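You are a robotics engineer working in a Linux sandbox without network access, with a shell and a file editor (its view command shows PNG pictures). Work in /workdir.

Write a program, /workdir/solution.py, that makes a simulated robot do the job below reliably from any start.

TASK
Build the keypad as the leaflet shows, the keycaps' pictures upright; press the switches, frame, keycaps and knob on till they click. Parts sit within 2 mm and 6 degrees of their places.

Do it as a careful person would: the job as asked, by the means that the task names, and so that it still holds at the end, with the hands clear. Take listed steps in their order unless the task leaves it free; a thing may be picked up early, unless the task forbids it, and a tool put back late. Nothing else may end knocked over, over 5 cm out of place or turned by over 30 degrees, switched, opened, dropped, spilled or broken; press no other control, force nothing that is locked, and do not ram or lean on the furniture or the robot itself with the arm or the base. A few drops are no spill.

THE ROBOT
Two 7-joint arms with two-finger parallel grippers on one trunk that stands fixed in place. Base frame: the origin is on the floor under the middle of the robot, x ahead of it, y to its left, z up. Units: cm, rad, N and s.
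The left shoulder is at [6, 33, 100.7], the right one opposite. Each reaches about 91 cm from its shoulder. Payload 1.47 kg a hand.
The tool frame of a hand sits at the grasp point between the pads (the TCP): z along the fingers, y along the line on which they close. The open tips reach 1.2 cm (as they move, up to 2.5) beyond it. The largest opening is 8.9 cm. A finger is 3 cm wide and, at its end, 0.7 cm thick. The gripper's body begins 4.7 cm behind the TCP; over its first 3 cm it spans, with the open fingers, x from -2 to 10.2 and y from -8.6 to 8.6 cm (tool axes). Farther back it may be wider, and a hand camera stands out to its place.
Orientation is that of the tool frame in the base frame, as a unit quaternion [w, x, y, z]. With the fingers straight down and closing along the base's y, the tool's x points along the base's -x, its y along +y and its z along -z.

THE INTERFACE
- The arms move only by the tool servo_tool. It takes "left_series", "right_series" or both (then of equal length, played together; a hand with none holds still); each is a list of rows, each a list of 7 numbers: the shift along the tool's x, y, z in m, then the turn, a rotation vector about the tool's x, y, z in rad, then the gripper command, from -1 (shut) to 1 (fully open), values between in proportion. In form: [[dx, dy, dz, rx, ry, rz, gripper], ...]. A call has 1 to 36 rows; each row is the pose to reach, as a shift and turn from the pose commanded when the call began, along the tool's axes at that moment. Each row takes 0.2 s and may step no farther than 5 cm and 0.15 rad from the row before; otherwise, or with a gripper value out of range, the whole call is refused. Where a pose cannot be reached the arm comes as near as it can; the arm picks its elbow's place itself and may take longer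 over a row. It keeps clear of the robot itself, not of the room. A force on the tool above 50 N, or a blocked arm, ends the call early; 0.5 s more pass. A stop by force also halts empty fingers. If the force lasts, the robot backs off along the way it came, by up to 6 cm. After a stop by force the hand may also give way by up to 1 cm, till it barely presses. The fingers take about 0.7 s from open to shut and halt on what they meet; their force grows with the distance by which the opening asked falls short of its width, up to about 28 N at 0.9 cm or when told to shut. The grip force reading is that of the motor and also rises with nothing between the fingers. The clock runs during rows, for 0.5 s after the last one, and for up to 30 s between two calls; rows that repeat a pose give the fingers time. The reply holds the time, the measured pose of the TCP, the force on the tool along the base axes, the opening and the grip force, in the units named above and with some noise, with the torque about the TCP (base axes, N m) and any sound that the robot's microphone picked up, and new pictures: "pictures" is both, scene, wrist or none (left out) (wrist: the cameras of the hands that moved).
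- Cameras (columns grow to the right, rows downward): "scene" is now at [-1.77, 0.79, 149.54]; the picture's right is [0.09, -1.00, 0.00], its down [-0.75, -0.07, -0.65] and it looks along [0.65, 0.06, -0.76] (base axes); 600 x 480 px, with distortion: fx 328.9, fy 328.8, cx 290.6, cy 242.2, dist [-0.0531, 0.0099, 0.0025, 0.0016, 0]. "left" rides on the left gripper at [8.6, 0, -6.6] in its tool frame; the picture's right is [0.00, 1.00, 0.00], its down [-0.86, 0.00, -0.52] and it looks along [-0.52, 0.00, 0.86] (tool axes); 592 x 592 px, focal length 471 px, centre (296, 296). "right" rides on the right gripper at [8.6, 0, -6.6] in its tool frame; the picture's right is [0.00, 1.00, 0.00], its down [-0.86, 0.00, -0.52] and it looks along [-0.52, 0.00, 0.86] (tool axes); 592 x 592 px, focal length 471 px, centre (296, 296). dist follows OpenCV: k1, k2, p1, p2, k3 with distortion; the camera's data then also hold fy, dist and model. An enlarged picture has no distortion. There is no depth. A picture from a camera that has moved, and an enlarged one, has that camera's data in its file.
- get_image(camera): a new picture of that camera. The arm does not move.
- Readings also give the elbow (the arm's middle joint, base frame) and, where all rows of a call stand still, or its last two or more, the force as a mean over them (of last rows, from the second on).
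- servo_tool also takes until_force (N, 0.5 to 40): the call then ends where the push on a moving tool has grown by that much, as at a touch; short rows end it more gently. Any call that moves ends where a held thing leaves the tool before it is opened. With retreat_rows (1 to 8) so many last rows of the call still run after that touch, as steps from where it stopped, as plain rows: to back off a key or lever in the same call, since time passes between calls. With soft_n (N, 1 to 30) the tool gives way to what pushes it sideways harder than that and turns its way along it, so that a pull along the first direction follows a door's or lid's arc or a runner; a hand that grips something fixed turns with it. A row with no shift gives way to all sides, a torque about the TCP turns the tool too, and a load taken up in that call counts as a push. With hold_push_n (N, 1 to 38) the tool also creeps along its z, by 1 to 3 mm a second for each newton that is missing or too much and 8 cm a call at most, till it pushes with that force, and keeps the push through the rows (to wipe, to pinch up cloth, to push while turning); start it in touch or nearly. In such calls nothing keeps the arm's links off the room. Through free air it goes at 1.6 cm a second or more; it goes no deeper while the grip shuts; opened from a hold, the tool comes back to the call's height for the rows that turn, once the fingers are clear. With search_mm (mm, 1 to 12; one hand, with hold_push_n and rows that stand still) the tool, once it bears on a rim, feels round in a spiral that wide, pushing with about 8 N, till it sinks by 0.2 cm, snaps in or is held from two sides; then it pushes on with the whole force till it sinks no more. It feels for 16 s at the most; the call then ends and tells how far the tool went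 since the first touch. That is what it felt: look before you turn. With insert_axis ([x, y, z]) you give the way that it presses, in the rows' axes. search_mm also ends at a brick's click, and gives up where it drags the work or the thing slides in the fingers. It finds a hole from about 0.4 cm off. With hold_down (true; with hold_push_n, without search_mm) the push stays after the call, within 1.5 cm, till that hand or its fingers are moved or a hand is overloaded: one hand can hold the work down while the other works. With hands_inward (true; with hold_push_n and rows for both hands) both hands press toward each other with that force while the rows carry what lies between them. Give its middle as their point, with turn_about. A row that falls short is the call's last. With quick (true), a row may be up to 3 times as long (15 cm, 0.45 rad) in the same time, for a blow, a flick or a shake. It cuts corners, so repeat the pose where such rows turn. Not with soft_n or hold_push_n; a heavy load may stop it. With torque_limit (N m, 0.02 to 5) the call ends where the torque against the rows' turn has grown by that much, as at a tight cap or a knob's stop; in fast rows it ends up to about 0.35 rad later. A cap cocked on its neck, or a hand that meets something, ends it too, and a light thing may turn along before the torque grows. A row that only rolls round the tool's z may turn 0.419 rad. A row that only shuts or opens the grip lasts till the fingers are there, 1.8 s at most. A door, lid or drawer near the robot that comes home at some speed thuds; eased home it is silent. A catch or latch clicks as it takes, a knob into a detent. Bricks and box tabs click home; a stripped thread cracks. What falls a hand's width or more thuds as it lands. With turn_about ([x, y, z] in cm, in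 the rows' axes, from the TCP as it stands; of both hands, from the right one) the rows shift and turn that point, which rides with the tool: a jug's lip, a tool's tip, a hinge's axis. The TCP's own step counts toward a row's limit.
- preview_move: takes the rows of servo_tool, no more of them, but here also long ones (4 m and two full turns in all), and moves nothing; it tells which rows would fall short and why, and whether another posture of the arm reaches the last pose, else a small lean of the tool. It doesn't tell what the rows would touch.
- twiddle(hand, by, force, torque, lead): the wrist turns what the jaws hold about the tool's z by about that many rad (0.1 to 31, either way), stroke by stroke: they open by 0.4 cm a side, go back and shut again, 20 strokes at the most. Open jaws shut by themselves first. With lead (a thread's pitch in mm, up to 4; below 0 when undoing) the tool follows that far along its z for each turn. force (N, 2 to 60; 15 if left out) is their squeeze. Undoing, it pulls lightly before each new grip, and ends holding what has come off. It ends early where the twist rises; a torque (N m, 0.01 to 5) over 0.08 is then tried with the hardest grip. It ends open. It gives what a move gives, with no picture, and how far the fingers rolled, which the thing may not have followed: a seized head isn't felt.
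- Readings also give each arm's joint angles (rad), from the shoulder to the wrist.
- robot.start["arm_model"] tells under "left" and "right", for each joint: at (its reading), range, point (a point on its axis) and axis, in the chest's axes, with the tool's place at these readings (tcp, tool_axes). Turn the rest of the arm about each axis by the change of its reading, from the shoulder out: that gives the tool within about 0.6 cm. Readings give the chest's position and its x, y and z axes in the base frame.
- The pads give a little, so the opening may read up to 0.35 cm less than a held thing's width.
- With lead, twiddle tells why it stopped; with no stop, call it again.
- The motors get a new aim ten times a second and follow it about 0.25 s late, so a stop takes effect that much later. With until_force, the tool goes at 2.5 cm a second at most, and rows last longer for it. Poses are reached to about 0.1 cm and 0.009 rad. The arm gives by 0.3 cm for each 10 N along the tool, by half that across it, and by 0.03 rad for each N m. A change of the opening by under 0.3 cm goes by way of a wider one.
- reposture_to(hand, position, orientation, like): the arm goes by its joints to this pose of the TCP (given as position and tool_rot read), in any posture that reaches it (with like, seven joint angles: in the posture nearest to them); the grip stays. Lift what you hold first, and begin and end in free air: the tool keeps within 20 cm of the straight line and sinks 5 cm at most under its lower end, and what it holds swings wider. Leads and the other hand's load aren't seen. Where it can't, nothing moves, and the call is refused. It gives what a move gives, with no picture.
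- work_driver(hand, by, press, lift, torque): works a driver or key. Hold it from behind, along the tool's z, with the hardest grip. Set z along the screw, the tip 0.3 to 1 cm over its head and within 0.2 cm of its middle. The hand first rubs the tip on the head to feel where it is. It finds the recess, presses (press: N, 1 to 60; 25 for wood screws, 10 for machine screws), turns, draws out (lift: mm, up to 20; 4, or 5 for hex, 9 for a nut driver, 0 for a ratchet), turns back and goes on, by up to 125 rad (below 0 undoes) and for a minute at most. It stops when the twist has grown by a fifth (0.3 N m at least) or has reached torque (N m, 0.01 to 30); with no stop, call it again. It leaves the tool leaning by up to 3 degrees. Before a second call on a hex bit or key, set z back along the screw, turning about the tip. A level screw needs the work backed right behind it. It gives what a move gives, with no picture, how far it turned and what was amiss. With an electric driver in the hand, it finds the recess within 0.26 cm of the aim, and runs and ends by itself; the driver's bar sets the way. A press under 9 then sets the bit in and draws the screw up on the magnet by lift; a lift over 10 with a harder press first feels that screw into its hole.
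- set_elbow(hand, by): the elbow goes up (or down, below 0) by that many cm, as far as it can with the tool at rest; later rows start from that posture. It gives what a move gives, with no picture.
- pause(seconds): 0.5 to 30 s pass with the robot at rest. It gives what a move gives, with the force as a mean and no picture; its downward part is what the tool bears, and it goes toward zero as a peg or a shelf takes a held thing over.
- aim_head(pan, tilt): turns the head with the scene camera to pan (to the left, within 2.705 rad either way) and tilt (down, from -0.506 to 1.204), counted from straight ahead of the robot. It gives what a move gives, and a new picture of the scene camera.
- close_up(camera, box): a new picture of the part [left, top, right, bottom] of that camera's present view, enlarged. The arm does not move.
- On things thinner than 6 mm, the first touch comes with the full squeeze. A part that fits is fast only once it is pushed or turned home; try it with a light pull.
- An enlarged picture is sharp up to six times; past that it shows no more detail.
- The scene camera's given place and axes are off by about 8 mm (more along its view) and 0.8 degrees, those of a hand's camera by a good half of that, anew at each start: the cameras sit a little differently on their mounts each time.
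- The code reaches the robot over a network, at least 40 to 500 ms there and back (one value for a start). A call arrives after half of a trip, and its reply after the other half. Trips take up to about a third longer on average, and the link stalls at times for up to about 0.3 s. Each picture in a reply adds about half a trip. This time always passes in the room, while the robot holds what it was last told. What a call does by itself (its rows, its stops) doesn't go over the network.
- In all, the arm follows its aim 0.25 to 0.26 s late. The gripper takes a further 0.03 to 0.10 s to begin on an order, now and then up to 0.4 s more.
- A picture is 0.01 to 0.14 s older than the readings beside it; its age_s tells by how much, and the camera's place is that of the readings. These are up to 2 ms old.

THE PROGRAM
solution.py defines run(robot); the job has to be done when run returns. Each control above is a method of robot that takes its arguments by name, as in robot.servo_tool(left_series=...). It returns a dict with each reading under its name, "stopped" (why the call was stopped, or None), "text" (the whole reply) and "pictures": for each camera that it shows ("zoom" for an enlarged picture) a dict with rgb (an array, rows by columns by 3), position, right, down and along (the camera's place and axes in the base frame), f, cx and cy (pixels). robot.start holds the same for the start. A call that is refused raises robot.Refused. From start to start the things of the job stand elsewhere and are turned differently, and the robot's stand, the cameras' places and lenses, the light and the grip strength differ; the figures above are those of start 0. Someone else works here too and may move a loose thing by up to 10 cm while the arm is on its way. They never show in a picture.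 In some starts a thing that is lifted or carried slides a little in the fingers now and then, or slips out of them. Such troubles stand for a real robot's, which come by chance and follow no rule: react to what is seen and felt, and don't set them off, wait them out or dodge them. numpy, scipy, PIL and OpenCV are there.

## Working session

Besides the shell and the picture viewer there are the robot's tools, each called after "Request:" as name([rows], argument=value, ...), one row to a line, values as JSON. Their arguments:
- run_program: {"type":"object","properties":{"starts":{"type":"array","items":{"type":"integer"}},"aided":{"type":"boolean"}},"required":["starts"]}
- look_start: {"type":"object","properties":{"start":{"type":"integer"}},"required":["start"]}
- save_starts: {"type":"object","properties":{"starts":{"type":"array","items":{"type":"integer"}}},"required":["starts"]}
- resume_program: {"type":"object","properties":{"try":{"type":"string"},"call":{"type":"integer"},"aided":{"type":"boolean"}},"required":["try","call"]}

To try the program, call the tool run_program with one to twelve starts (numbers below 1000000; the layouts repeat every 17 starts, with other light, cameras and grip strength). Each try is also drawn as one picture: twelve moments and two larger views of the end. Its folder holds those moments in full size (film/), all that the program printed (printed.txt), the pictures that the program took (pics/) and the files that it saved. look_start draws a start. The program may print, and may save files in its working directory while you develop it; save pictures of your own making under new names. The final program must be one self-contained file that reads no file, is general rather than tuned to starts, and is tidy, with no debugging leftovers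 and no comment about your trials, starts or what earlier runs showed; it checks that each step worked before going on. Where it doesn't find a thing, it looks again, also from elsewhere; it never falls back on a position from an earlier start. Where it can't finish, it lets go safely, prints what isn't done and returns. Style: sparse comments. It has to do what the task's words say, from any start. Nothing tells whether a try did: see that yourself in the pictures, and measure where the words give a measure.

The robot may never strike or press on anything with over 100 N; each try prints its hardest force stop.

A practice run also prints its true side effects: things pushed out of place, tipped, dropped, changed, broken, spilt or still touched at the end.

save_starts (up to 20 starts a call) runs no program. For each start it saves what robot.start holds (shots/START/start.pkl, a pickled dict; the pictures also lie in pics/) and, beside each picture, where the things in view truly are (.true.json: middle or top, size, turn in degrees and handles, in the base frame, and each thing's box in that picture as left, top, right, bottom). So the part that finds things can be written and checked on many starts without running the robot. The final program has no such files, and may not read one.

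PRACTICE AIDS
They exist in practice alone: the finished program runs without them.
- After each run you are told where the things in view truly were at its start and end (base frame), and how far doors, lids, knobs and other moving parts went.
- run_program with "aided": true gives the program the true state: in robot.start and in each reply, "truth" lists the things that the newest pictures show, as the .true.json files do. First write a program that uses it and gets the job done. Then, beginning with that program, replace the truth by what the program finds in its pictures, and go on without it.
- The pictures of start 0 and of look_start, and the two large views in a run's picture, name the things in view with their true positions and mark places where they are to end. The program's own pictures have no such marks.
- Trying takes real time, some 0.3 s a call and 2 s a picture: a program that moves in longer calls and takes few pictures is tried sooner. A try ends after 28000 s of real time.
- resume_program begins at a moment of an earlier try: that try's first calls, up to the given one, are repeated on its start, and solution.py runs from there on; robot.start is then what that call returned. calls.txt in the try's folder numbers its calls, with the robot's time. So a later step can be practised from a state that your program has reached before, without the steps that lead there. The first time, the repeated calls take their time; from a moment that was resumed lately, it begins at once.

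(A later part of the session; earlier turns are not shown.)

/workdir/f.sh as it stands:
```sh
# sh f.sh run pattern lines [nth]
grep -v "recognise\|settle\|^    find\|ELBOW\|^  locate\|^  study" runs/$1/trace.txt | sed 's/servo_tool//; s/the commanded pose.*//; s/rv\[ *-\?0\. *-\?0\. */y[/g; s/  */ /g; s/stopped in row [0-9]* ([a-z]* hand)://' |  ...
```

View /workdir/v/a.png

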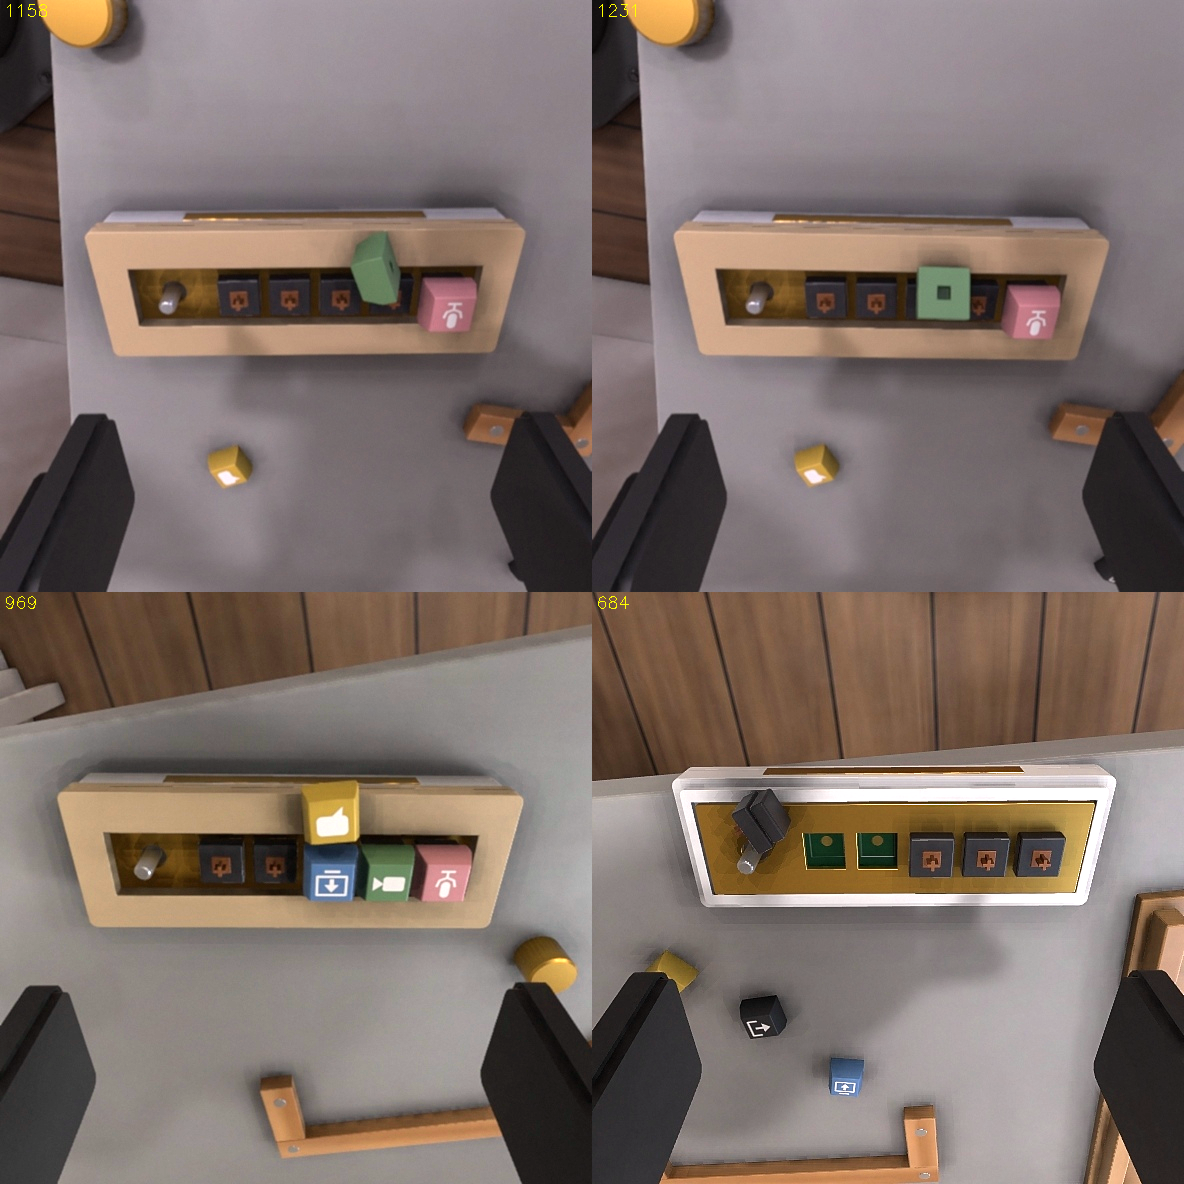

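```bash
cd /workdir; export OMP_NUM_THREADS=1; sh f.sh 029_start13 "DROP chat" 44 | grep -v "^ fit\|^ #.*left the" | cut -c1-120; echo; sh f.sh 029_start12 "DROP frame" 48 | grep -v "refit\|confirm"| cut -c1-140; head -22 runs/029_start1/trace.txt | grep -v "find.*,0\.[0-4]" | cut -c1-150
```

```text
DROP chat [3.51 2.07 3.98]y[-24.4]
== cp 1833 t 3631.4 g chat
 examine 1872 [ 71.85 -70.32 72. ] -> None
 free_place 1888 G(w1.65,l0.00) 0 -> [ 45.37 -57.68 76.14]rv[-172.1 50.3 -0.8]
 lower 1889 TROUBLE the right hand did not arrive ( the held thing left the tool; 
 grope 1889 TROUBLE the right hand did not arrive ( the held thing left the tool; 
== cp 1893 t 3723.8 g chat
 # 1934 right hand out of reach, approached as far as the arm can: row 2 (row 2: joint 7 at its end (1 is at the shoulde
 # 1935 right hand out of reach, approached as far as the arm can: row 1 (row 1: joint 7 at its end (1 is at the shoulde
 examine 1935 TROUBLE the right hand did not arrive (None)
 # 1938 right hand out of reach, approached as far as the arm can: row 2 (row 2: joint 7 at its end (1 is at the shoulde
== cp 1938 t 3798.8 g chat
 grope 2006 chat [ 58.18 -56.45 74.34] -> None
 examine 2098 [ 80.53 -60. 72. ] -> None
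 examine 2114 [ 75.78 -66.92 72. ] -> None
 # 2121 right hand out of reach, approached as far as the arm can: row 2 (row 2: joint 7 at its end (1 is at the shoulde
 # 2122 right hand out of reach, approached as far as the arm can: row 1 (row 1: joint 7 at its end (1 is at the shoulde
 examine 2122 TROUBLE the right hand did not arrive (None)
 # 2125 right hand out of reach, approached as far as the arm can: row 2 (row 2: joint 7 at its end (1 is at the shoulde
== cp 2125 t 4109.2 g chat
 free_place 2163 G(w2.16,l0.00) 0 -> [ 45.22 -58.69 75.88]rv[-172.1 51.6 -0.5]
 lower 2164 TROUBLE the right hand did not arrive ( the held thing left the tool; 
 grope 2164 TROUBLE the right hand did not arrive ( the held thing left the tool; 
== cp 2168 t 4175.6 g chat
 free_place 2205 G(w2.07,l0.00) 0 -> [ 52.24 -43.66 76.01]rv[-178.6 20.5 -0.4]
 lower 2206 TROUBLE the right hand did not arrive ( the held thing left the tool; 
 grope 2206 TROUBLE the right hand did not arrive ( the held thing left the tool; 
== cp 2210 t 4244.2 g chat
 examine 2244 [ 85.78 -49.39 72. ] -> None
 free_place 2252 G(w1.60,l0.00) 0 -> [ 53.16 -42.85 75.85]rv[-178.8 18.5 -0.3]
 lower 2257 [ 53.16 -42.85 75.85]rv[-178.8 18.5 -0.3] -> -0.170
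 examine 2274 [ 53.15 -42.79 72. ] -> None
 grope 2274 chat [ 58.11 -54.39 74.97] -> None
== cp 2274 t 4361.3 install chat
 confirm 2278 chat [ 53.93 -43. 72. ]y[-13.9] -> None
 take 2286 chat 0.372 R [ 53.93 -43. 72. ]y[-13.9] G(w1.85,l0.00) -> None

DROP frame [-3.17 -0.45 3.51]y[1.2]
== cp 817 t 1634.6 g frame
 perch 837 -> ([56.44 6.35 73.84]rv[-10.8 -7. 82.8],0.932)
== cp 837 t 1684.1 install frame
 take 845 frame 4.168 L [56.44 6.35 73.84]rv[ 7.2 -11.1 -96.5] G(w5.46,l0.00) -> None
 free_place 845 G(w5.46,l0.00) -1.207 -> [64.13 12.7 74.96]rv[-124.2 -116.1 9.9]
 lower 850 [64.13 12.7 74.96]rv[-124.2 -116.1 9.9] -> -0.102
== cp 853 t 1721.3 install frame
 take 859 TROUBLE the fingers met something beside the frame
== cp 862 t 1734.7 g frame
 perch 883 -> ([63.41 6.66 72. ]y[86.4],0.877)
== cp 883 t 1782.2 install frame
 take 890 case 1.800 L [56.63 2.92 72. ]y[-98.4] G(w5.20,l0.00) -> None
 # 891 uf12 z2.62 F[0.9, 0.2, 0.2] M[0.07, 0.07, -0.13] w5.2
 draw_away 894 frame -> True
== cp 894 t 1834.9 g frame
 perch 915 -> ([63.4 6.66 72. ]y[86.5],0.961)
== cp 915 t 1883.0 install frame
 draw_away 915 frame -> False
 take 921 frame 0.000 L [63.4 6.66 72. ]y[-93.5] G(w1.45,l0.00) -> None
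 free_place 921 G(w1.45,l0.00) -1.201 -> [61.49 8.83 74.82]rv[129.1 125.4 0. ]
 lower 926 [61.49 8.83 74.82]rv[129.1 125.4 0. ] -> -0.100
== cp 929 t 1920.7 install frame
 take 939 frame 13.810 L [63.46 8.8 72. ]y[-91.7] G(w5.39,l0.00) -> None
 # 940  the held thing left the tool; 
== cp 944 t 1944.4 g frame
 perch 965 -> ([63.24 8.78 72. ]y[88.5],0.960)
== cp 965 t 1992.1 install frame
 take 971 frame 2.809 L [63.24 8.78 72. ]y[-91.5] G(w5.39,l0.00) -> None
 fit sight [0.1 0.02 0. ]y[-0.4] 0.74
 fit see_keypad [-0.09 -0.01 0. ]y[-0.] 0.77
 line_up 983 -> ([52.72 3.72 75.93]rv[ 118.3 -135.6 -0. ],.)
 # 984 uf8 z4.15 F[0.0, -2.1, 1.2] M[-0.12, 0.0, -0.03] w5.38
 # 985 ufNone z4.08 F[-2.2, 1.1, 9.0] M[-0.23, 0.2, -0.07] w5.38 / the left tool went since the first touch: [-0.22, 0.89, -0.04]
 # 992 uf30 z5.21 F[0.2, 0.0, -0.5] M[0.04, -0.01, -0.01] w3.22
 # 993 uf30 z5.03 F[-0.6, 1.5, 3.2] M[-0.05, 0.0, -0.01] w3.22
 feel 993 0 0 2.340 30 3.200 -> 0.223
      # 1 reposture_to ELBOW [21.77, -46.19, 122.65]
      # 2 reposture_to ELBOW [24.68, -37.12, 123.75]
    find 26 case [64.42  1.48 72.  ] 32 -> ([69.63 -5.89 72.  ]rv[ 0.   0.  90.3],0.716)
    find 26 case [64.44 -9.01 72.  ] 32 -> ([69.66 -5.63 72.  ]rv[ 0.   0.  90.2],0.777)
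    find 26 case [ 57.46 -16.39  72.  ] 32 -> ([70.16 -5.36 72.  ]rv[ 0.   0.  90.2],0.743)
    find 26 case [53.55 10.04 72.  ] 32 -> ([70.02 -6.57 72.  ]rv[ 0.  0. 90.],0.773)
  set_camera 45 -> .
    find 45 pad [53.55 10.04 73.8 ] 32 -> ([57.49 18.14 73.8 ]rv[ 0.   0.  91.4],0.954)
    find 45 board [53.55 10.04 73.8 ] 32 -> ([64.49 18.26 73.8 ]rv[  0.    0.  -88.6],1.000)
    find 45 plate [53.55 10.04 73.8 ] 32 -> ([72.   18.45 73.8 ]rv[  0.    0.  -88.7],0.813)
    find 45 frame [64.44 -9.01 73.8 ] 32 -> ([69.5  -6.01 73.8 ]rv[ 0.   0.  90.1],0.625)
    find 45 frame [64.42  1.48 73.8 ] 32 -> ([80.9  18.72 73.8 ]rv[ 0.   0.  91.4],0.996)
```

```bash
cd /workdir; wc -l src/*; cat b.sh; cat src/a_geom.py
```

```text
    67 src/a_geom.py
    80 src/b_shapes0.py
    85 src/b_shapes1.py
    47 src/base0.py
   229 src/c_vision.py
   266 src/d_hand.py
   222 src/e_find.py
   114 src/e_parts.py
    83 src/f_grasp.py
   726 src/f_job.py
   507 src/f_job_old.txt
    94 src/x_dev.py
    28 src/x_exp.py
    20 src/x_rec.py
  2568 total
# usage: sh b.sh [RESUME path or None] [STOP_AT] [STRICT]
cd /workdir; cat src/a_geom.py src/b_shapes0.py src/b_shapes1.py src/c_vision.py src/d_hand.py src/e_parts.py src/e_find.py src/f_grasp.py src/f_job.py src/x_dev.py > solution.py
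echo "RESUME=${1:-None}; STOP_AT=${2:-99}; STRICT=${3:-False}" >> solution.py; python3 -m py_compile solution.py
"""Builds the keypad of the leaflet. Units: cm, rad, N. Poses are 4x4 matrices in the base frame."""
import copy
import functools
import itertools

import cv2
import numpy as np
from scipy.ndimage import gaussian_filter1d
from scipy.optimize import least_squares
from scipy.spatial.transform import Rotation

UP = np.array([0.0, 0.0, 1.0])


class Trouble(Exception):
    """A step did not work, and may be tried again."""


class Stuck(Exception):
    """The job cannot be finished."""


# ---------------------------------------------------------------- geometry

def pose(p=(0, 0, 0), rv=(0, 0, 0)):
    T = np.eye(4)
    T[:3, :3] = Rotation.from_rotvec(rv).as_matrix()
    T[:3, 3] = p
    return T


def flat(x, y, z, yaw=0.0):
    return pose((x, y, z), (0, 0, yaw))


def shift(x=0.0, y=0.0, z=0.0):
    return pose((x, y, z))


def inv(T):
    return np.linalg.inv(T)


def apply(T, P):
    return np.asarray(P, float) @ T[:3, :3].T + T[:3, 3]


def rotvec(T):
    return Rotation.from_matrix(T[:3, :3]).as_rotvec()


def yaw_of(T):
    return float(np.arctan2(T[1, 0], T[0, 0]))


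def wrap(a, period=2 * np.pi):
    return (a + period / 2) % period - period / 2


def heading(a):
    return np.array([np.cos(a), np.sin(a), 0.0])


def norm(v, axis=None):
    return np.linalg.norm(v, axis=axis)
```

```bash
cd /workdir; cat src/c_vision.py; cat src/d_hand.py
```

```text
# ---------------------------------------------------------------- pictures

MOUNT = np.array([[0, -0.8565, -0.5161, 8.6], [1, 0, 0, 0], [0, -0.5161, 0.8565, -6.6], [0, 0, 0, 1]])
TX, TY, TZ, RX, RY, RZ = range(6)
PLANAR = (TX, TY, RZ)


def tip_length(width):
    return float(np.interp(width, [0, 1.8, 2.7, 3.6, 5.3, 7.1, 8.9], [2.46, 2.53, 2.5, 2.44, 2.24, 1.85, 1.24]))


def finger_solids(width):
    tip, w = tip_length(width), width / 2
    parts = []
    for s in (-1, 1):
        parts.append(block(3.2, 0.9, tip - 1.7, tip + 0.08, y=s * (w + 0.37)))
        parts.append(block(3.2, 1.9, tip - 4.2, tip - 1.2, y=s * (w + 0.87)))
        parts.append(block(4.0, 5.0, -6.0, tip - 3.4, y=s * (w + 2.4)))
    return parts


class View:
    """A picture of a hand's camera, with the pose of that hand."""

    def __init__(self, picture, tool, width, eye):
        self.rgb = np.ascontiguousarray(picture["rgb"])
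        self.log = np.log(self.rgb.astype(np.float32) + 20)
        self.f = float(picture["f"])
        self.centre = np.array([picture["cx"], picture["cy"]], float) - 0.5
        self.tool, self.width, self.eye = tool, width, eye
        pixels = self.log[::4, ::4].reshape(-1, 3)
        plain = pixels[(np.ptp(pixels, axis=1) < 0.25) & (pixels[:, 1] > 4.1)]
        self.grey = np.median(plain if len(plain) > 50 else pixels, axis=0)

    @property
    def cam(self):
        return self.tool @ self.eye.mount

    def project(self, P, cam=None):
        q = apply(inv(self.cam if cam is None else cam), P)
        depth = np.maximum(q[..., 2], 0.1)
        return self.centre + self.f * q[..., :2] / depth[..., None], depth

    def onto(self, P, z):
        """Where the points seem to lie on the level plane at z."""
        eye = self.cam[:3, 3]
        return eye + (P - eye) * (z - eye[2]) / (P[..., 2:] - eye[2])

    def sees(self, P, margin=3):
        uv, depth = self.project(P)
        h, w = self.rgb.shape[:2]
        ok = (uv > margin).all(1) & (uv[:, 0] < w - margin) & (uv[:, 1] < h - margin) & (depth > 2)
        ok[ok] = ~hidden(apply(inv(self.tool), P[ok]), self.eye.mount[:3, 3], finger_solids(self.width))
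        return ok

    def sample(self, uv, image=None):
        image = self.rgb if image is None else image
        uv = np.asarray(uv, np.float32)
        grid = uv.reshape(uv.shape[0], -1, 2)
        out = cv2.remap(image, grid[..., 0], grid[..., 1], cv2.INTER_LINEAR, borderMode=cv2.BORDER_REPLICATE)
        return out.reshape(uv.shape[:-1] + image.shape[2:]).astype(np.float32)

    def tint(self, P):
        """Lightness, redness and yellowness at the points, against the table's grey; None if few are in view."""
        seen = self.sees(P)
        if seen.mean() < 0.3:
            return None
        return tints(np.median(self.sample(self.project(P[seen])[0], self.log), axis=0) - self.grey)

    def rectify(self, T, xs, ys):
        """The picture on the xy plane of T (rows along y), and where it is valid."""
        X, Y = np.meshgrid(xs, ys)
        P = apply(T, np.dstack([X, Y, np.zeros_like(X)]))
        uv, depth = self.project(P)
        valid = self.sees(P.reshape(-1, 3), 1).reshape(X.shape)
        shrink = self.f / np.median(depth[valid]) * (xs[1] - xs[0]) if valid.any() else 0
        image = cv2.GaussianBlur(self.log, (0, 0), 0.4 * shrink) if shrink > 1.3 else self.log
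        return self.sample(uv, image), valid


def tints(log):
    return np.stack([log[..., 1], log[..., 0] - log[..., 1], log[..., 1] - log[..., 2]], -1)


def hidden(P, eye, solids):
    """Which of the points lie behind one of the convex solids."""
    out, P = np.zeros(len(P), bool), np.ascontiguousarray(P.T, np.float32)
    for planes in solids:
        normals, offsets = np.float32(planes[:, :3]), np.float32(planes[:, 3:] - 0.012)
        outside = normals @ P - offsets
        rate = normals @ np.float32(eye)[:, None] - offsets - outside
        t = -outside / np.copysign(np.maximum(np.abs(rate), 1e-6), rate)
        out |= np.where(rate < 0, t, 0).max(0, initial=0) < np.where(rate < 0, 1, t).min(0, initial=1)
    return out


class Edges:
    """The visible edge points of a shape in a view, and the contrast found across each of them."""

    def __init__(self, shape, T, view, reach, others=(), smooth=0.0):
        cam = view.cam[:3, 3]
        P, along = shape.points, shape.tangents
        keep = view.sees(apply(T, P)) & ~hidden(P, apply(inv(T), cam), shape.solids)
        for other, To in others:
            keep &= ~hidden(apply(inv(To) @ T, P), apply(inv(To), cam), other.solids)
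        uv, depth = view.project(apply(T, P))
        tangent = view.project(apply(T, P + 0.01 * along))[0] - uv
        keep &= norm(tangent, 1) * depth / view.f > 0.003
        self.view, self.P, self.uv, self.weight = view, P[keep], uv[keep], shape.weights[keep]
        self.count = len(self.P)
        if not self.count:
            return
        tangent = tangent[keep] / norm(tangent[keep], 1)[:, None]
        self.normal = tangent[:, ::-1] * [-1, 1]
        self.scale = view.f / depth[keep]
        pixel = 1 / np.median(self.scale)
        blur = max(0.9 * pixel, 0.008, smooth)
        self.step = blur / 1.8
        half = int((reach + 2 * blur) / self.step) + 1
        self.d = np.arange(-half, half + 1) * self.step
        offsets = (self.d[None, :, None, None] * self.normal[:, None, None]
                   + np.linspace(-1, 1, 5)[None, None, :, None] * shape.spacing / 2.5 * tangent[:, None, None])
        profile = view.sample(self.uv[:, None, None] + offsets * self.scale[:, None, None, None], view.log).mean(2)
        self.contrast = norm(gaussian_filter1d(profile, 1.8, axis=1, order=1, mode="nearest"), 2) * 2.6
        self.pixel = pixel

    def offsets(self, T, cam=None):
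        """How far, in cm across the edges, the points move in the picture if the shape is at T."""
        return ((self.view.project(apply(T, self.P), cam)[0] - self.uv) * self.normal).sum(1) / self.scale

    def match(self, near, spread):
        """The best edge near the given offsets: its offset and its weight."""
        c = self.contrast
        peak = (c[:, 1:-1] >= c[:, :-2]) & (c[:, 1:-1] > c[:, 2:])
        merit = peak * np.sqrt(c[:, 1:-1]) * np.exp(-0.5 * ((self.d[1:-1] - near[:, None]) / spread) ** 2)
        k, i = merit.argmax(1) + 1, np.arange(self.count)
        a, b, e = c[i, k - 1], c[i, k], c[i, k + 1]
        found = self.d[k] + self.step * np.clip(0.5 * (a - e) / np.minimum(a - 2 * b + e, -1e-9), -0.5, 0.5)
        return found, np.clip((b - 0.02) / 0.12, 0, 1) * (merit.max(1) > 0)


def nudge(values, freedoms):
    twist = np.zeros(6)
    twist[list(freedoms)] = values
    return pose(twist[:3], twist[3:])


def fit(shape, T, views, freedoms=PLANAR, reach=0.3, others=(), pivot=None):
    """Moves the shape from T onto the pictures' edges; gives the pose and the share of edges that agree.

    The freedoms are those of the pivot's frame. The first three are searched, all are refined."""
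    pivot = inv(T) @ pivot if pivot is not None else np.eye(4)

    def moved(T, values):
        return T @ pivot @ nudge(values, freedoms) @ inv(pivot)

    def linearise(span, smooth=0.0):
        sets = [e for e in (Edges(shape, T, v, span, others, smooth) for v in views) if e.count]
        steps = np.eye(len(freedoms)) * 1e-3
        return sets, [np.array([e.offsets(moved(T, s)) for s in steps]).T / 1e-3 for e in sets]

    lever = np.array([1, 1, 1, np.abs(shape.points[:, 1]).max(), shape.radius, shape.radius])[list(freedoms)]
    while reach > 0.06:
        cell = reach / 6
        sets, slopes = linearise(2.2 * reach, 0.5 * cell)
        if not sets:
            return T, 0.0
        n = min(3, len(freedoms))
        grid = np.array(list(itertools.product(np.linspace(-reach, reach, 13), repeat=n))) / lever[:n]
        total = -0.015 * sum(e.weight.sum() for e in sets) * ((grid * lever[:n] / reach) ** 2).sum(1)
        for e, J in zip(sets, slopes):
            merit = e.contrast / (0.05 + e.contrast.max(1, keepdims=True)) * np.minimum(1, 0.3 + e.contrast / 0.2)
            k = np.clip(np.rint((grid @ J[:, :n].T - e.d[0]) / e.step).astype(int), 0, len(e.d) - 1)
            total += merit[np.arange(e.count), k] @ e.weight
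        T = moved(T, np.r_[grid[total.argmax()], np.zeros(len(freedoms) - n)])
        reach = reach / 3 if reach > 0.3 else 0
    agree = 0.0
    for spread in (0.06, 0.04, 0.03):
        sets, slopes = linearise(0.2)
        if sum(e.count for e in sets) < 12:
            return T, 0.0
        J, x = np.vstack(slopes), np.zeros(len(freedoms))
        worth = np.concatenate([e.weight for e in sets])
        pixel = np.concatenate([np.full(e.count, e.pixel) for e in sets])
        for _ in range(4):
            found, sure = np.hstack([e.match(j @ x, max(spread, 1.2 * e.pixel)) for e, j in zip(sets, slopes)])
            w = worth * sure / (1 + ((found - J @ x) / np.maximum(spread / 2, 0.6 * pixel)) ** 2)
            x = np.linalg.solve(J.T @ (J * w[:, None]) + 0.02 * np.diag(lever ** 2), J.T @ (w * found))
        T = moved(T, x)
        agree = np.average((np.abs(found - J @ x) < np.maximum(0.03, pixel)) * np.minimum(1, 2 * sure), weights=worth)
    J = (J / lever)[:, :3]
    weakest = np.linalg.eigvalsh(J.T @ (J * w[:, None]))[0]
    return T, float(agree * min(1, weakest / 2))


def fit_widely(shape, T, view, freedoms=PLANAR, others=()):
    """Like fit, for a rough T: it also tries the parallel edges next to those that it meets first."""
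    best = fit(shape, T, [view], freedoms, 0.6, others)
    for axis in (TY, TZ, TX):
        if best[1] < 0.8 and axis in freedoms:
            starts = [best[0] @ nudge([d], [axis]) for d in (-0.8, -0.4, 0.4, 0.8)]
            best = max([best] + [fit(shape, S, [view], freedoms, 0.3, others) for S in starts], key=lambda f: f[1])
    return best


def calibrate(eye, shape, T, views):
    """Corrects the camera's mount so that all views agree on one level pose of the shape, and gives that pose."""
    for _ in range(8):
        matches = []
        for view in views:
            seen, agree = fit_widely(shape, T, view, (TX, TY, TZ, RZ))
            if agree > 0.5:
                edges = Edges(shape, seen, view, 0.2)
                found, sure = edges.match(np.zeros(edges.count), 0.04)
                matches.append((edges, found, np.sqrt(sure / (1 + (found / 0.03) ** 2))))
        if len(matches) < 4:
            break

        def misfit(x):
            at, change = T @ nudge(x[:3], PLANAR), nudge(x[3:], range(6))
            return np.concatenate([(e.offsets(at, e.view.cam @ change) - found) * w for e, found, w in matches])

        x = least_squares(misfit, np.zeros(9), loss="soft_l1", f_scale=0.03).x
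        T, eye.mount = T @ nudge(x[:3], PLANAR), eye.mount @ nudge(x[3:], range(6))
        if norm(x[:2]) + norm(x[3:6]) < 0.3 and np.sqrt(np.mean(misfit(x) ** 2)) < 0.025:
            return T
    raise Trouble("the case is not seen well enough to set the camera by it")


# ---------------------------------------------------------------- hands

DOWN = np.diag([-1.0, 1.0, -1.0, 1.0])
ARM, WRIST_BACK, WRIST_SIDE = 64.9, 24.7, 7.6


def tool_pose(p, yaw, lean=0.0):
    """Fingers down, the camera looking along yaw; a positive lean swings the fingers that way too."""
    return flat(*p, yaw) @ pose(rv=(0, -lean, 0)) @ DOWN


def split(T):
    """The tool's orientation as a swing from straight down and a yaw."""
    axis = np.cross(-UP, T[:3, 2])
    swing = axis / max(norm(axis), 1e-9) * np.arccos(np.clip(-T[2, 2], -1, 1))
    return swing, yaw_of(pose(rv=-swing) @ T @ DOWN)


def apart(A, B):
    return norm(A[:3, 3] - B[:3, 3]) + 8 * norm(rotvec(inv(A) @ B))


def raised(T, height):
    return shift(z=height) @ T


def glide(start, end, step, laps=0):
    """Poses along a straight line, with gentle first and last steps."""
    (swing0, yaw0), (swing1, yaw1) = split(start), split(end)
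    turn, way = wrap(yaw1 - yaw0) + 2 * np.pi * laps, end[:3, 3] - start[:3, 3]
    n = int(np.ceil(max(norm(way) / step, (abs(turn) + norm(swing1 - swing0)) / 0.14, 1e-6)))
    marks = np.cumsum([0.5] + [1.0] * (n - 1) + [0.5]) / n if n > 2 else np.arange(1, n + 1) / n
    return [pose(start[:3, 3] + s * way, swing0 + s * (swing1 - swing0)) @ flat(0, 0, 0, yaw0 + s * turn) @ DOWN
            for s in marks]


class Arm:
    """The kinematics of one arm. Its tuck is the angle by which the elbow is swung in from straight up."""

    def __init__(self, start, name):
        model, chest = start["arm_model"][name], np.array(start["chest position"])
        self.side = 1 if name == "left" else -1
        self.zero, self.points = np.array(model["at"]), np.array(model["point"]) + chest
        self.axes = np.array(model["axis"]) / norm(model["axis"], 1)[:, None]
        self.end = pose(model["tcp"] + chest, Rotation.from_matrix(np.transpose(model["tool_axes"])).as_rotvec())
        self.shoulder, self.limits = self.points[0], (np.array(model["range"]) + (0.08, -0.08)).T
        self.tucks = (-0.1, 0.95) if name == "left" else (0.4, 1.4)

    def forward(self, q):
        """The tool's pose, its Jacobian and the tuck."""
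        M, points, axes = np.eye(4), [], []
        for p, a, R in zip(self.points, self.axes, Rotation.from_rotvec(self.axes * (q - self.zero)[:, None]).as_matrix()):
            points.append(apply(M, p))
            axes.append(M[:3, :3] @ a)
            M = M @ np.r_[np.c_[R, p - R @ p], [[0, 0, 0, 1]]]
        T, elbow, line = M @ self.end, points[3] - self.shoulder, points[5] - self.shoulder
        across = np.cross(UP, line)
        tuck = np.arctan2(-self.side * elbow @ across, elbow @ np.cross(line / norm(line), across))
        return T, np.vstack([np.cross(axes, T[:3, 3] - np.array(points)).T, np.transpose(axes)]), tuck

    def follow(self, q, T, tuck=None, rounds=2):
        """The joints at T by the least change from q, as the robot finds them, or with the given tuck."""
        for _ in range(rounds):
            now, J, angle = self.forward(q)
            error = np.r_[T[:3, 3] - now[:3, 3], rotvec(T @ inv(now))]
            if tuck is not None:
                slope = [(self.forward(q + d)[2] - angle) / 1e-3 for d in np.eye(7) * 1e-3]
                J, error = np.vstack([J, slope]), np.r_[error, tuck - angle]
            change = J.T @ np.linalg.solve(J @ J.T + 1e-3 * np.eye(len(J)), error)
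            q = q + change / max(1, norm(change) / 0.4)
        return q

    def posture(self, T, tuck):
        """The joints at T with the elbow up and forward."""
        q = np.array([-self.side * self.bearing(T[:3, 3]), 0.6, 0, 1.6, 0, 1.0, 0])
        q[6] = wrap(self.side * (split(T)[1] - self.bearing(T[:3, 3])) - np.pi)
        q = self.follow(q, T, tuck, 9)
        if q[1] < 0:
            q[:3] = wrap(q[0] + np.pi), -q[1], wrap(q[2] + np.pi)
        q[6] = wrap(q[6])
        return q

    def bearing(self, p):
        return float(np.arctan2(p[1] - self.shoulder[1], p[0] - self.shoulder[0]))

    def roll(self, T):
        """About the angle of the last joint at T."""
        return (self.side * (split(T)[1] - self.bearing(T[:3, 3])) + 0.4) % (2 * np.pi) - 2.8

    def wound_up(self, T):
        return abs(self.roll(T) - 0.1) > 2.8

    def slack(self, T):
        """How many cm of reach are to spare at T; below 0 it is out of reach."""
        v = T[:3, 3] - WRIST_BACK * T[:3, 2] - self.shoulder
        along = v @ T[:3, 2]
        stretch = np.hypot(along, norm(v - along * T[:3, 2]) - WRIST_SIDE)
        return min(ARM - stretch, stretch - 26)

    def within_reach(self, T, slack):
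        for _ in range(80):
            if self.slack(T) >= slack:
                break
            far = norm((T[:3, 3] - self.shoulder)[:2]) > 45
            T = shift(*heading(self.bearing(T[:3, 3])) * (-0.5 if far else 0.5)) @ T
        return T


class Hand(Arm):
    def __init__(self, robot, name):
        super().__init__(robot.start, name)
        self.robot, self.name, self.mount = robot, name, MOUNT
        self.rest = tool_pose((56, 38, 102), 0.9) if name == "left" else tool_pose((50, -29, 106), -0.3)
        self.lens = robot.start["pictures"][name]
        self.read(robot.start)
        self.aim, self.opening = self.tool, self.width
        self.clicks, self.parked, self.calibrated = 0, False, False

    def read(self, reply):
        w, x, y, z = reply[self.name + "_tool_rot"]
        self.tool = pose(reply[self.name + "_position"], Rotation.from_quat([x, y, z, w]).as_rotvec())
        self.width = reply[self.name + "_grip_width"]
        self.force = np.array(reply[self.name + "_ft_force"], float)
        self.joints = np.array(reply[self.name + "_joint angles"], float)
        self.stopped = reply.get("stopped")

    @property
    def gripping(self):
        return self.width > self.opening + 0.12

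    def reposture(self, goal):
        """Goes to these joint angles in short stages, none of which lets the tool sink."""
        start, goal = self.joints, np.clip(goal, *self.limits)
        floor = min(self.tool[2, 3], self.forward(goal)[0][2, 3])
        stages = int(np.abs(goal - start)[:6].max() / 0.6) + 1
        for k in range(1, stages + 1):
            q = start + (goal - start) * k / stages
            T = self.forward(q)[0]
            q = np.clip(self.follow(q, raised(T, max(0, floor - T[2, 3])), rounds=4), *self.limits)
            T = self.forward(q)[0]
            x, y, z, w = map(float, Rotation.from_matrix(T[:3, :3]).as_quat())
            self.read(self.robot.reposture_to(hand=self.name, position=T[:3, 3].tolist(), orientation=[w, x, y, z],
                                              like=q.tolist()))
            self.aim = self.tool
            if self.stopped:
                raise Trouble(f"the {self.name} arm is blocked ({self.stopped})")

    def set_tuck(self, tuck):
        """Swings the elbow toward this tuck, as far as the joints allow with the tool at rest."""
        now = self.forward(self.joints)[2]
        for share in (1, 0.75, 0.5, 0.25):
            q = self.follow(self.joints, self.aim, now + share * (tuck - now), 6)
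            if np.abs(q - np.clip(q, *self.limits)).max() < 0.03:
                return self.reposture(q)

    def unfold(self, T):
        """Goes from any posture to T with the elbow forward; an elbow behind the shoulder comes over the inner side."""
        goal = self.posture(T, self.tucks[0] + 0.1)
        if self.joints[1] < 0 and self.side < 0:
            turn = min(self.joints[0], goal[0])
            self.reposture(np.array([turn, 0, 0.6 - turn, 2.0, 0, 1.3, (self.joints[6] + goal[6]) / 2]))
        self.reposture(goal)

    def send(self, poses, **options):
        steps = [inv(self.aim) @ T for T in poses]
        grip = float(np.clip(self.opening / 4.44 - 1, -1, 1))
        rows = [[*map(float, S[:3, 3] / 100), *map(float, rotvec(S)), grip] for S in steps]
        reply = self.robot.servo_tool(**{self.name + "_series": rows}, **options)
        self.read(reply)
        self.clicks += any(word in str(reply.get("heard")) for word in ("snap", "click"))
        miss = inv(poses[-1]) @ self.tool
        arrived = not self.stopped and norm(miss[:3, 3]) < 0.6 and norm(rotvec(miss)) < 0.04
        if not arrived or "hold_push_n" in options:
            self.aim = self.tool
        else:
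            # The joints land with some scatter, so the reading corrects the aim only in part.
            self.aim = poses[-1] @ pose(0.45 * miss[:3, 3], 0.45 * rotvec(miss))
        return arrived

    def play(self, poses, **options):
        """Goes through the poses; False if it was stopped or fell short."""
        poses = poses + [poses[-1]] * 2
        while poses:
            n = 1
            while n < min(36, len(poses)) and norm(rotvec(inv(self.aim) @ poses[n])) < 2.9:
                n += 1
            if not self.send(poses[:n], **options) and (self.stopped or n == len(poses)):
                return False
            poses = poses[n:]
        return True

    def move(self, *targets, step=4.0, **options):
        return self.play(sum((glide(a, b, step) for a, b in zip((self.aim,) + targets, targets)), []), **options)

    def go(self, *targets, **options):
        if not self.move(*targets, **options) and (self.stopped or not self.move(targets[-1], **options)):
            raise Trouble(f"the {self.name} hand did not arrive ({self.stopped})")

    def pass_by(self, *targets):
        """Like go, but leaves out the targets at which the hand is already."""
        stops = [self.aim]
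        for T in targets:
            if apart(T, stops[-1]) > 0.25:
                stops.append(T)
        if len(stops) > 1:
            self.go(*stops[1:])

    def route(self, T, step):
        """Poses on the way to T that keep the wrist off its stop, and the tucks that they would bring."""
        routes, laps = [], 0
        for _ in range(2):
            poses, q, tucks = glide(self.aim, T, step, laps), self.joints, []
            for P in poses:
                q = self.follow(q, P)
                tucks.append(self.forward(q)[2])
            routes.append((abs(q[6]), poses, tucks))
            if abs(q[6]) < 2.9:
                break
            laps = -self.side * np.sign(q[6])
        return min(routes, key=lambda r: r[0])[1:]

    def travel(self, T, step=4.0, steer=None):
        """Goes to T through free air with the elbow in, away from the room; steer may change the way there."""
        if apart(T, self.aim) < 0.25:
            return
        poses, tucks = self.route(T, step)
        change = max(self.tucks[0] - min(tucks), min(0, self.tucks[1] - max(tucks)))
        if abs(change) > 0.05:
            if steer:
                self.move(raised(self.aim, 0.5 + 3 * min(0.6, abs(change))), step=1.5)
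            self.set_tuck(tucks[0] + change + 0.08 * np.sign(change))
            poses, tucks = self.route(T, step)
            if min(tucks) < self.tucks[0] - 0.2 and not steer:
                return self.unfold(T)
        if not self.play(steer([self.aim] + poses) if steer else poses):
            raise Trouble(f"the {self.name} hand did not get through ({self.stopped})")

    def settle(self, T, points, tolerance, height=0.08, tries=14):
        """Repeats a small move till the given points of the tool frame are sideways within the tolerance."""
        for k in range(tries):
            error = apply(self.tool, points) - apply(T, points)
            if norm(error[:, :2], 1).max() < tolerance * (1 + 0.06 * k) and abs(error[:, 2].mean()) < height:
                return True
            self.go(T)
        return False

    def open_to(self, width, rows=2):
        self.opening = width
        aim = self.aim
        self.send([aim] * rows)
        if not self.stopped:
            self.aim = aim

    def look(self, points=None):
        """A picture, enlarged so as to hold the given points."""
        if points is not None:
            q, full = apply(inv(self.tool @ self.mount), points), len(self.lens["rgb"])
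            uv = np.clip([self.lens["cx"], self.lens["cy"]] + self.lens["f"] * q[:, :2] / np.maximum(q[:, 2:], 1), 0, full)
            size = int(np.clip(np.ptp(uv, axis=0).max() + 8, full / 6 + 1, full))
            if size < 0.9 * full:
                left, top = (int(c) for c in np.clip((uv.min(0) + uv.max(0) - size) / 2, 0, full - size))
                reply = self.robot.close_up(camera=self.name, box=[left, top, left + size, top + size])
                return View(reply["pictures"]["zoom"], self.tool, self.width, self)
        return View(self.robot.get_image(camera=self.name)["pictures"][self.name], self.tool, self.width, self)
```

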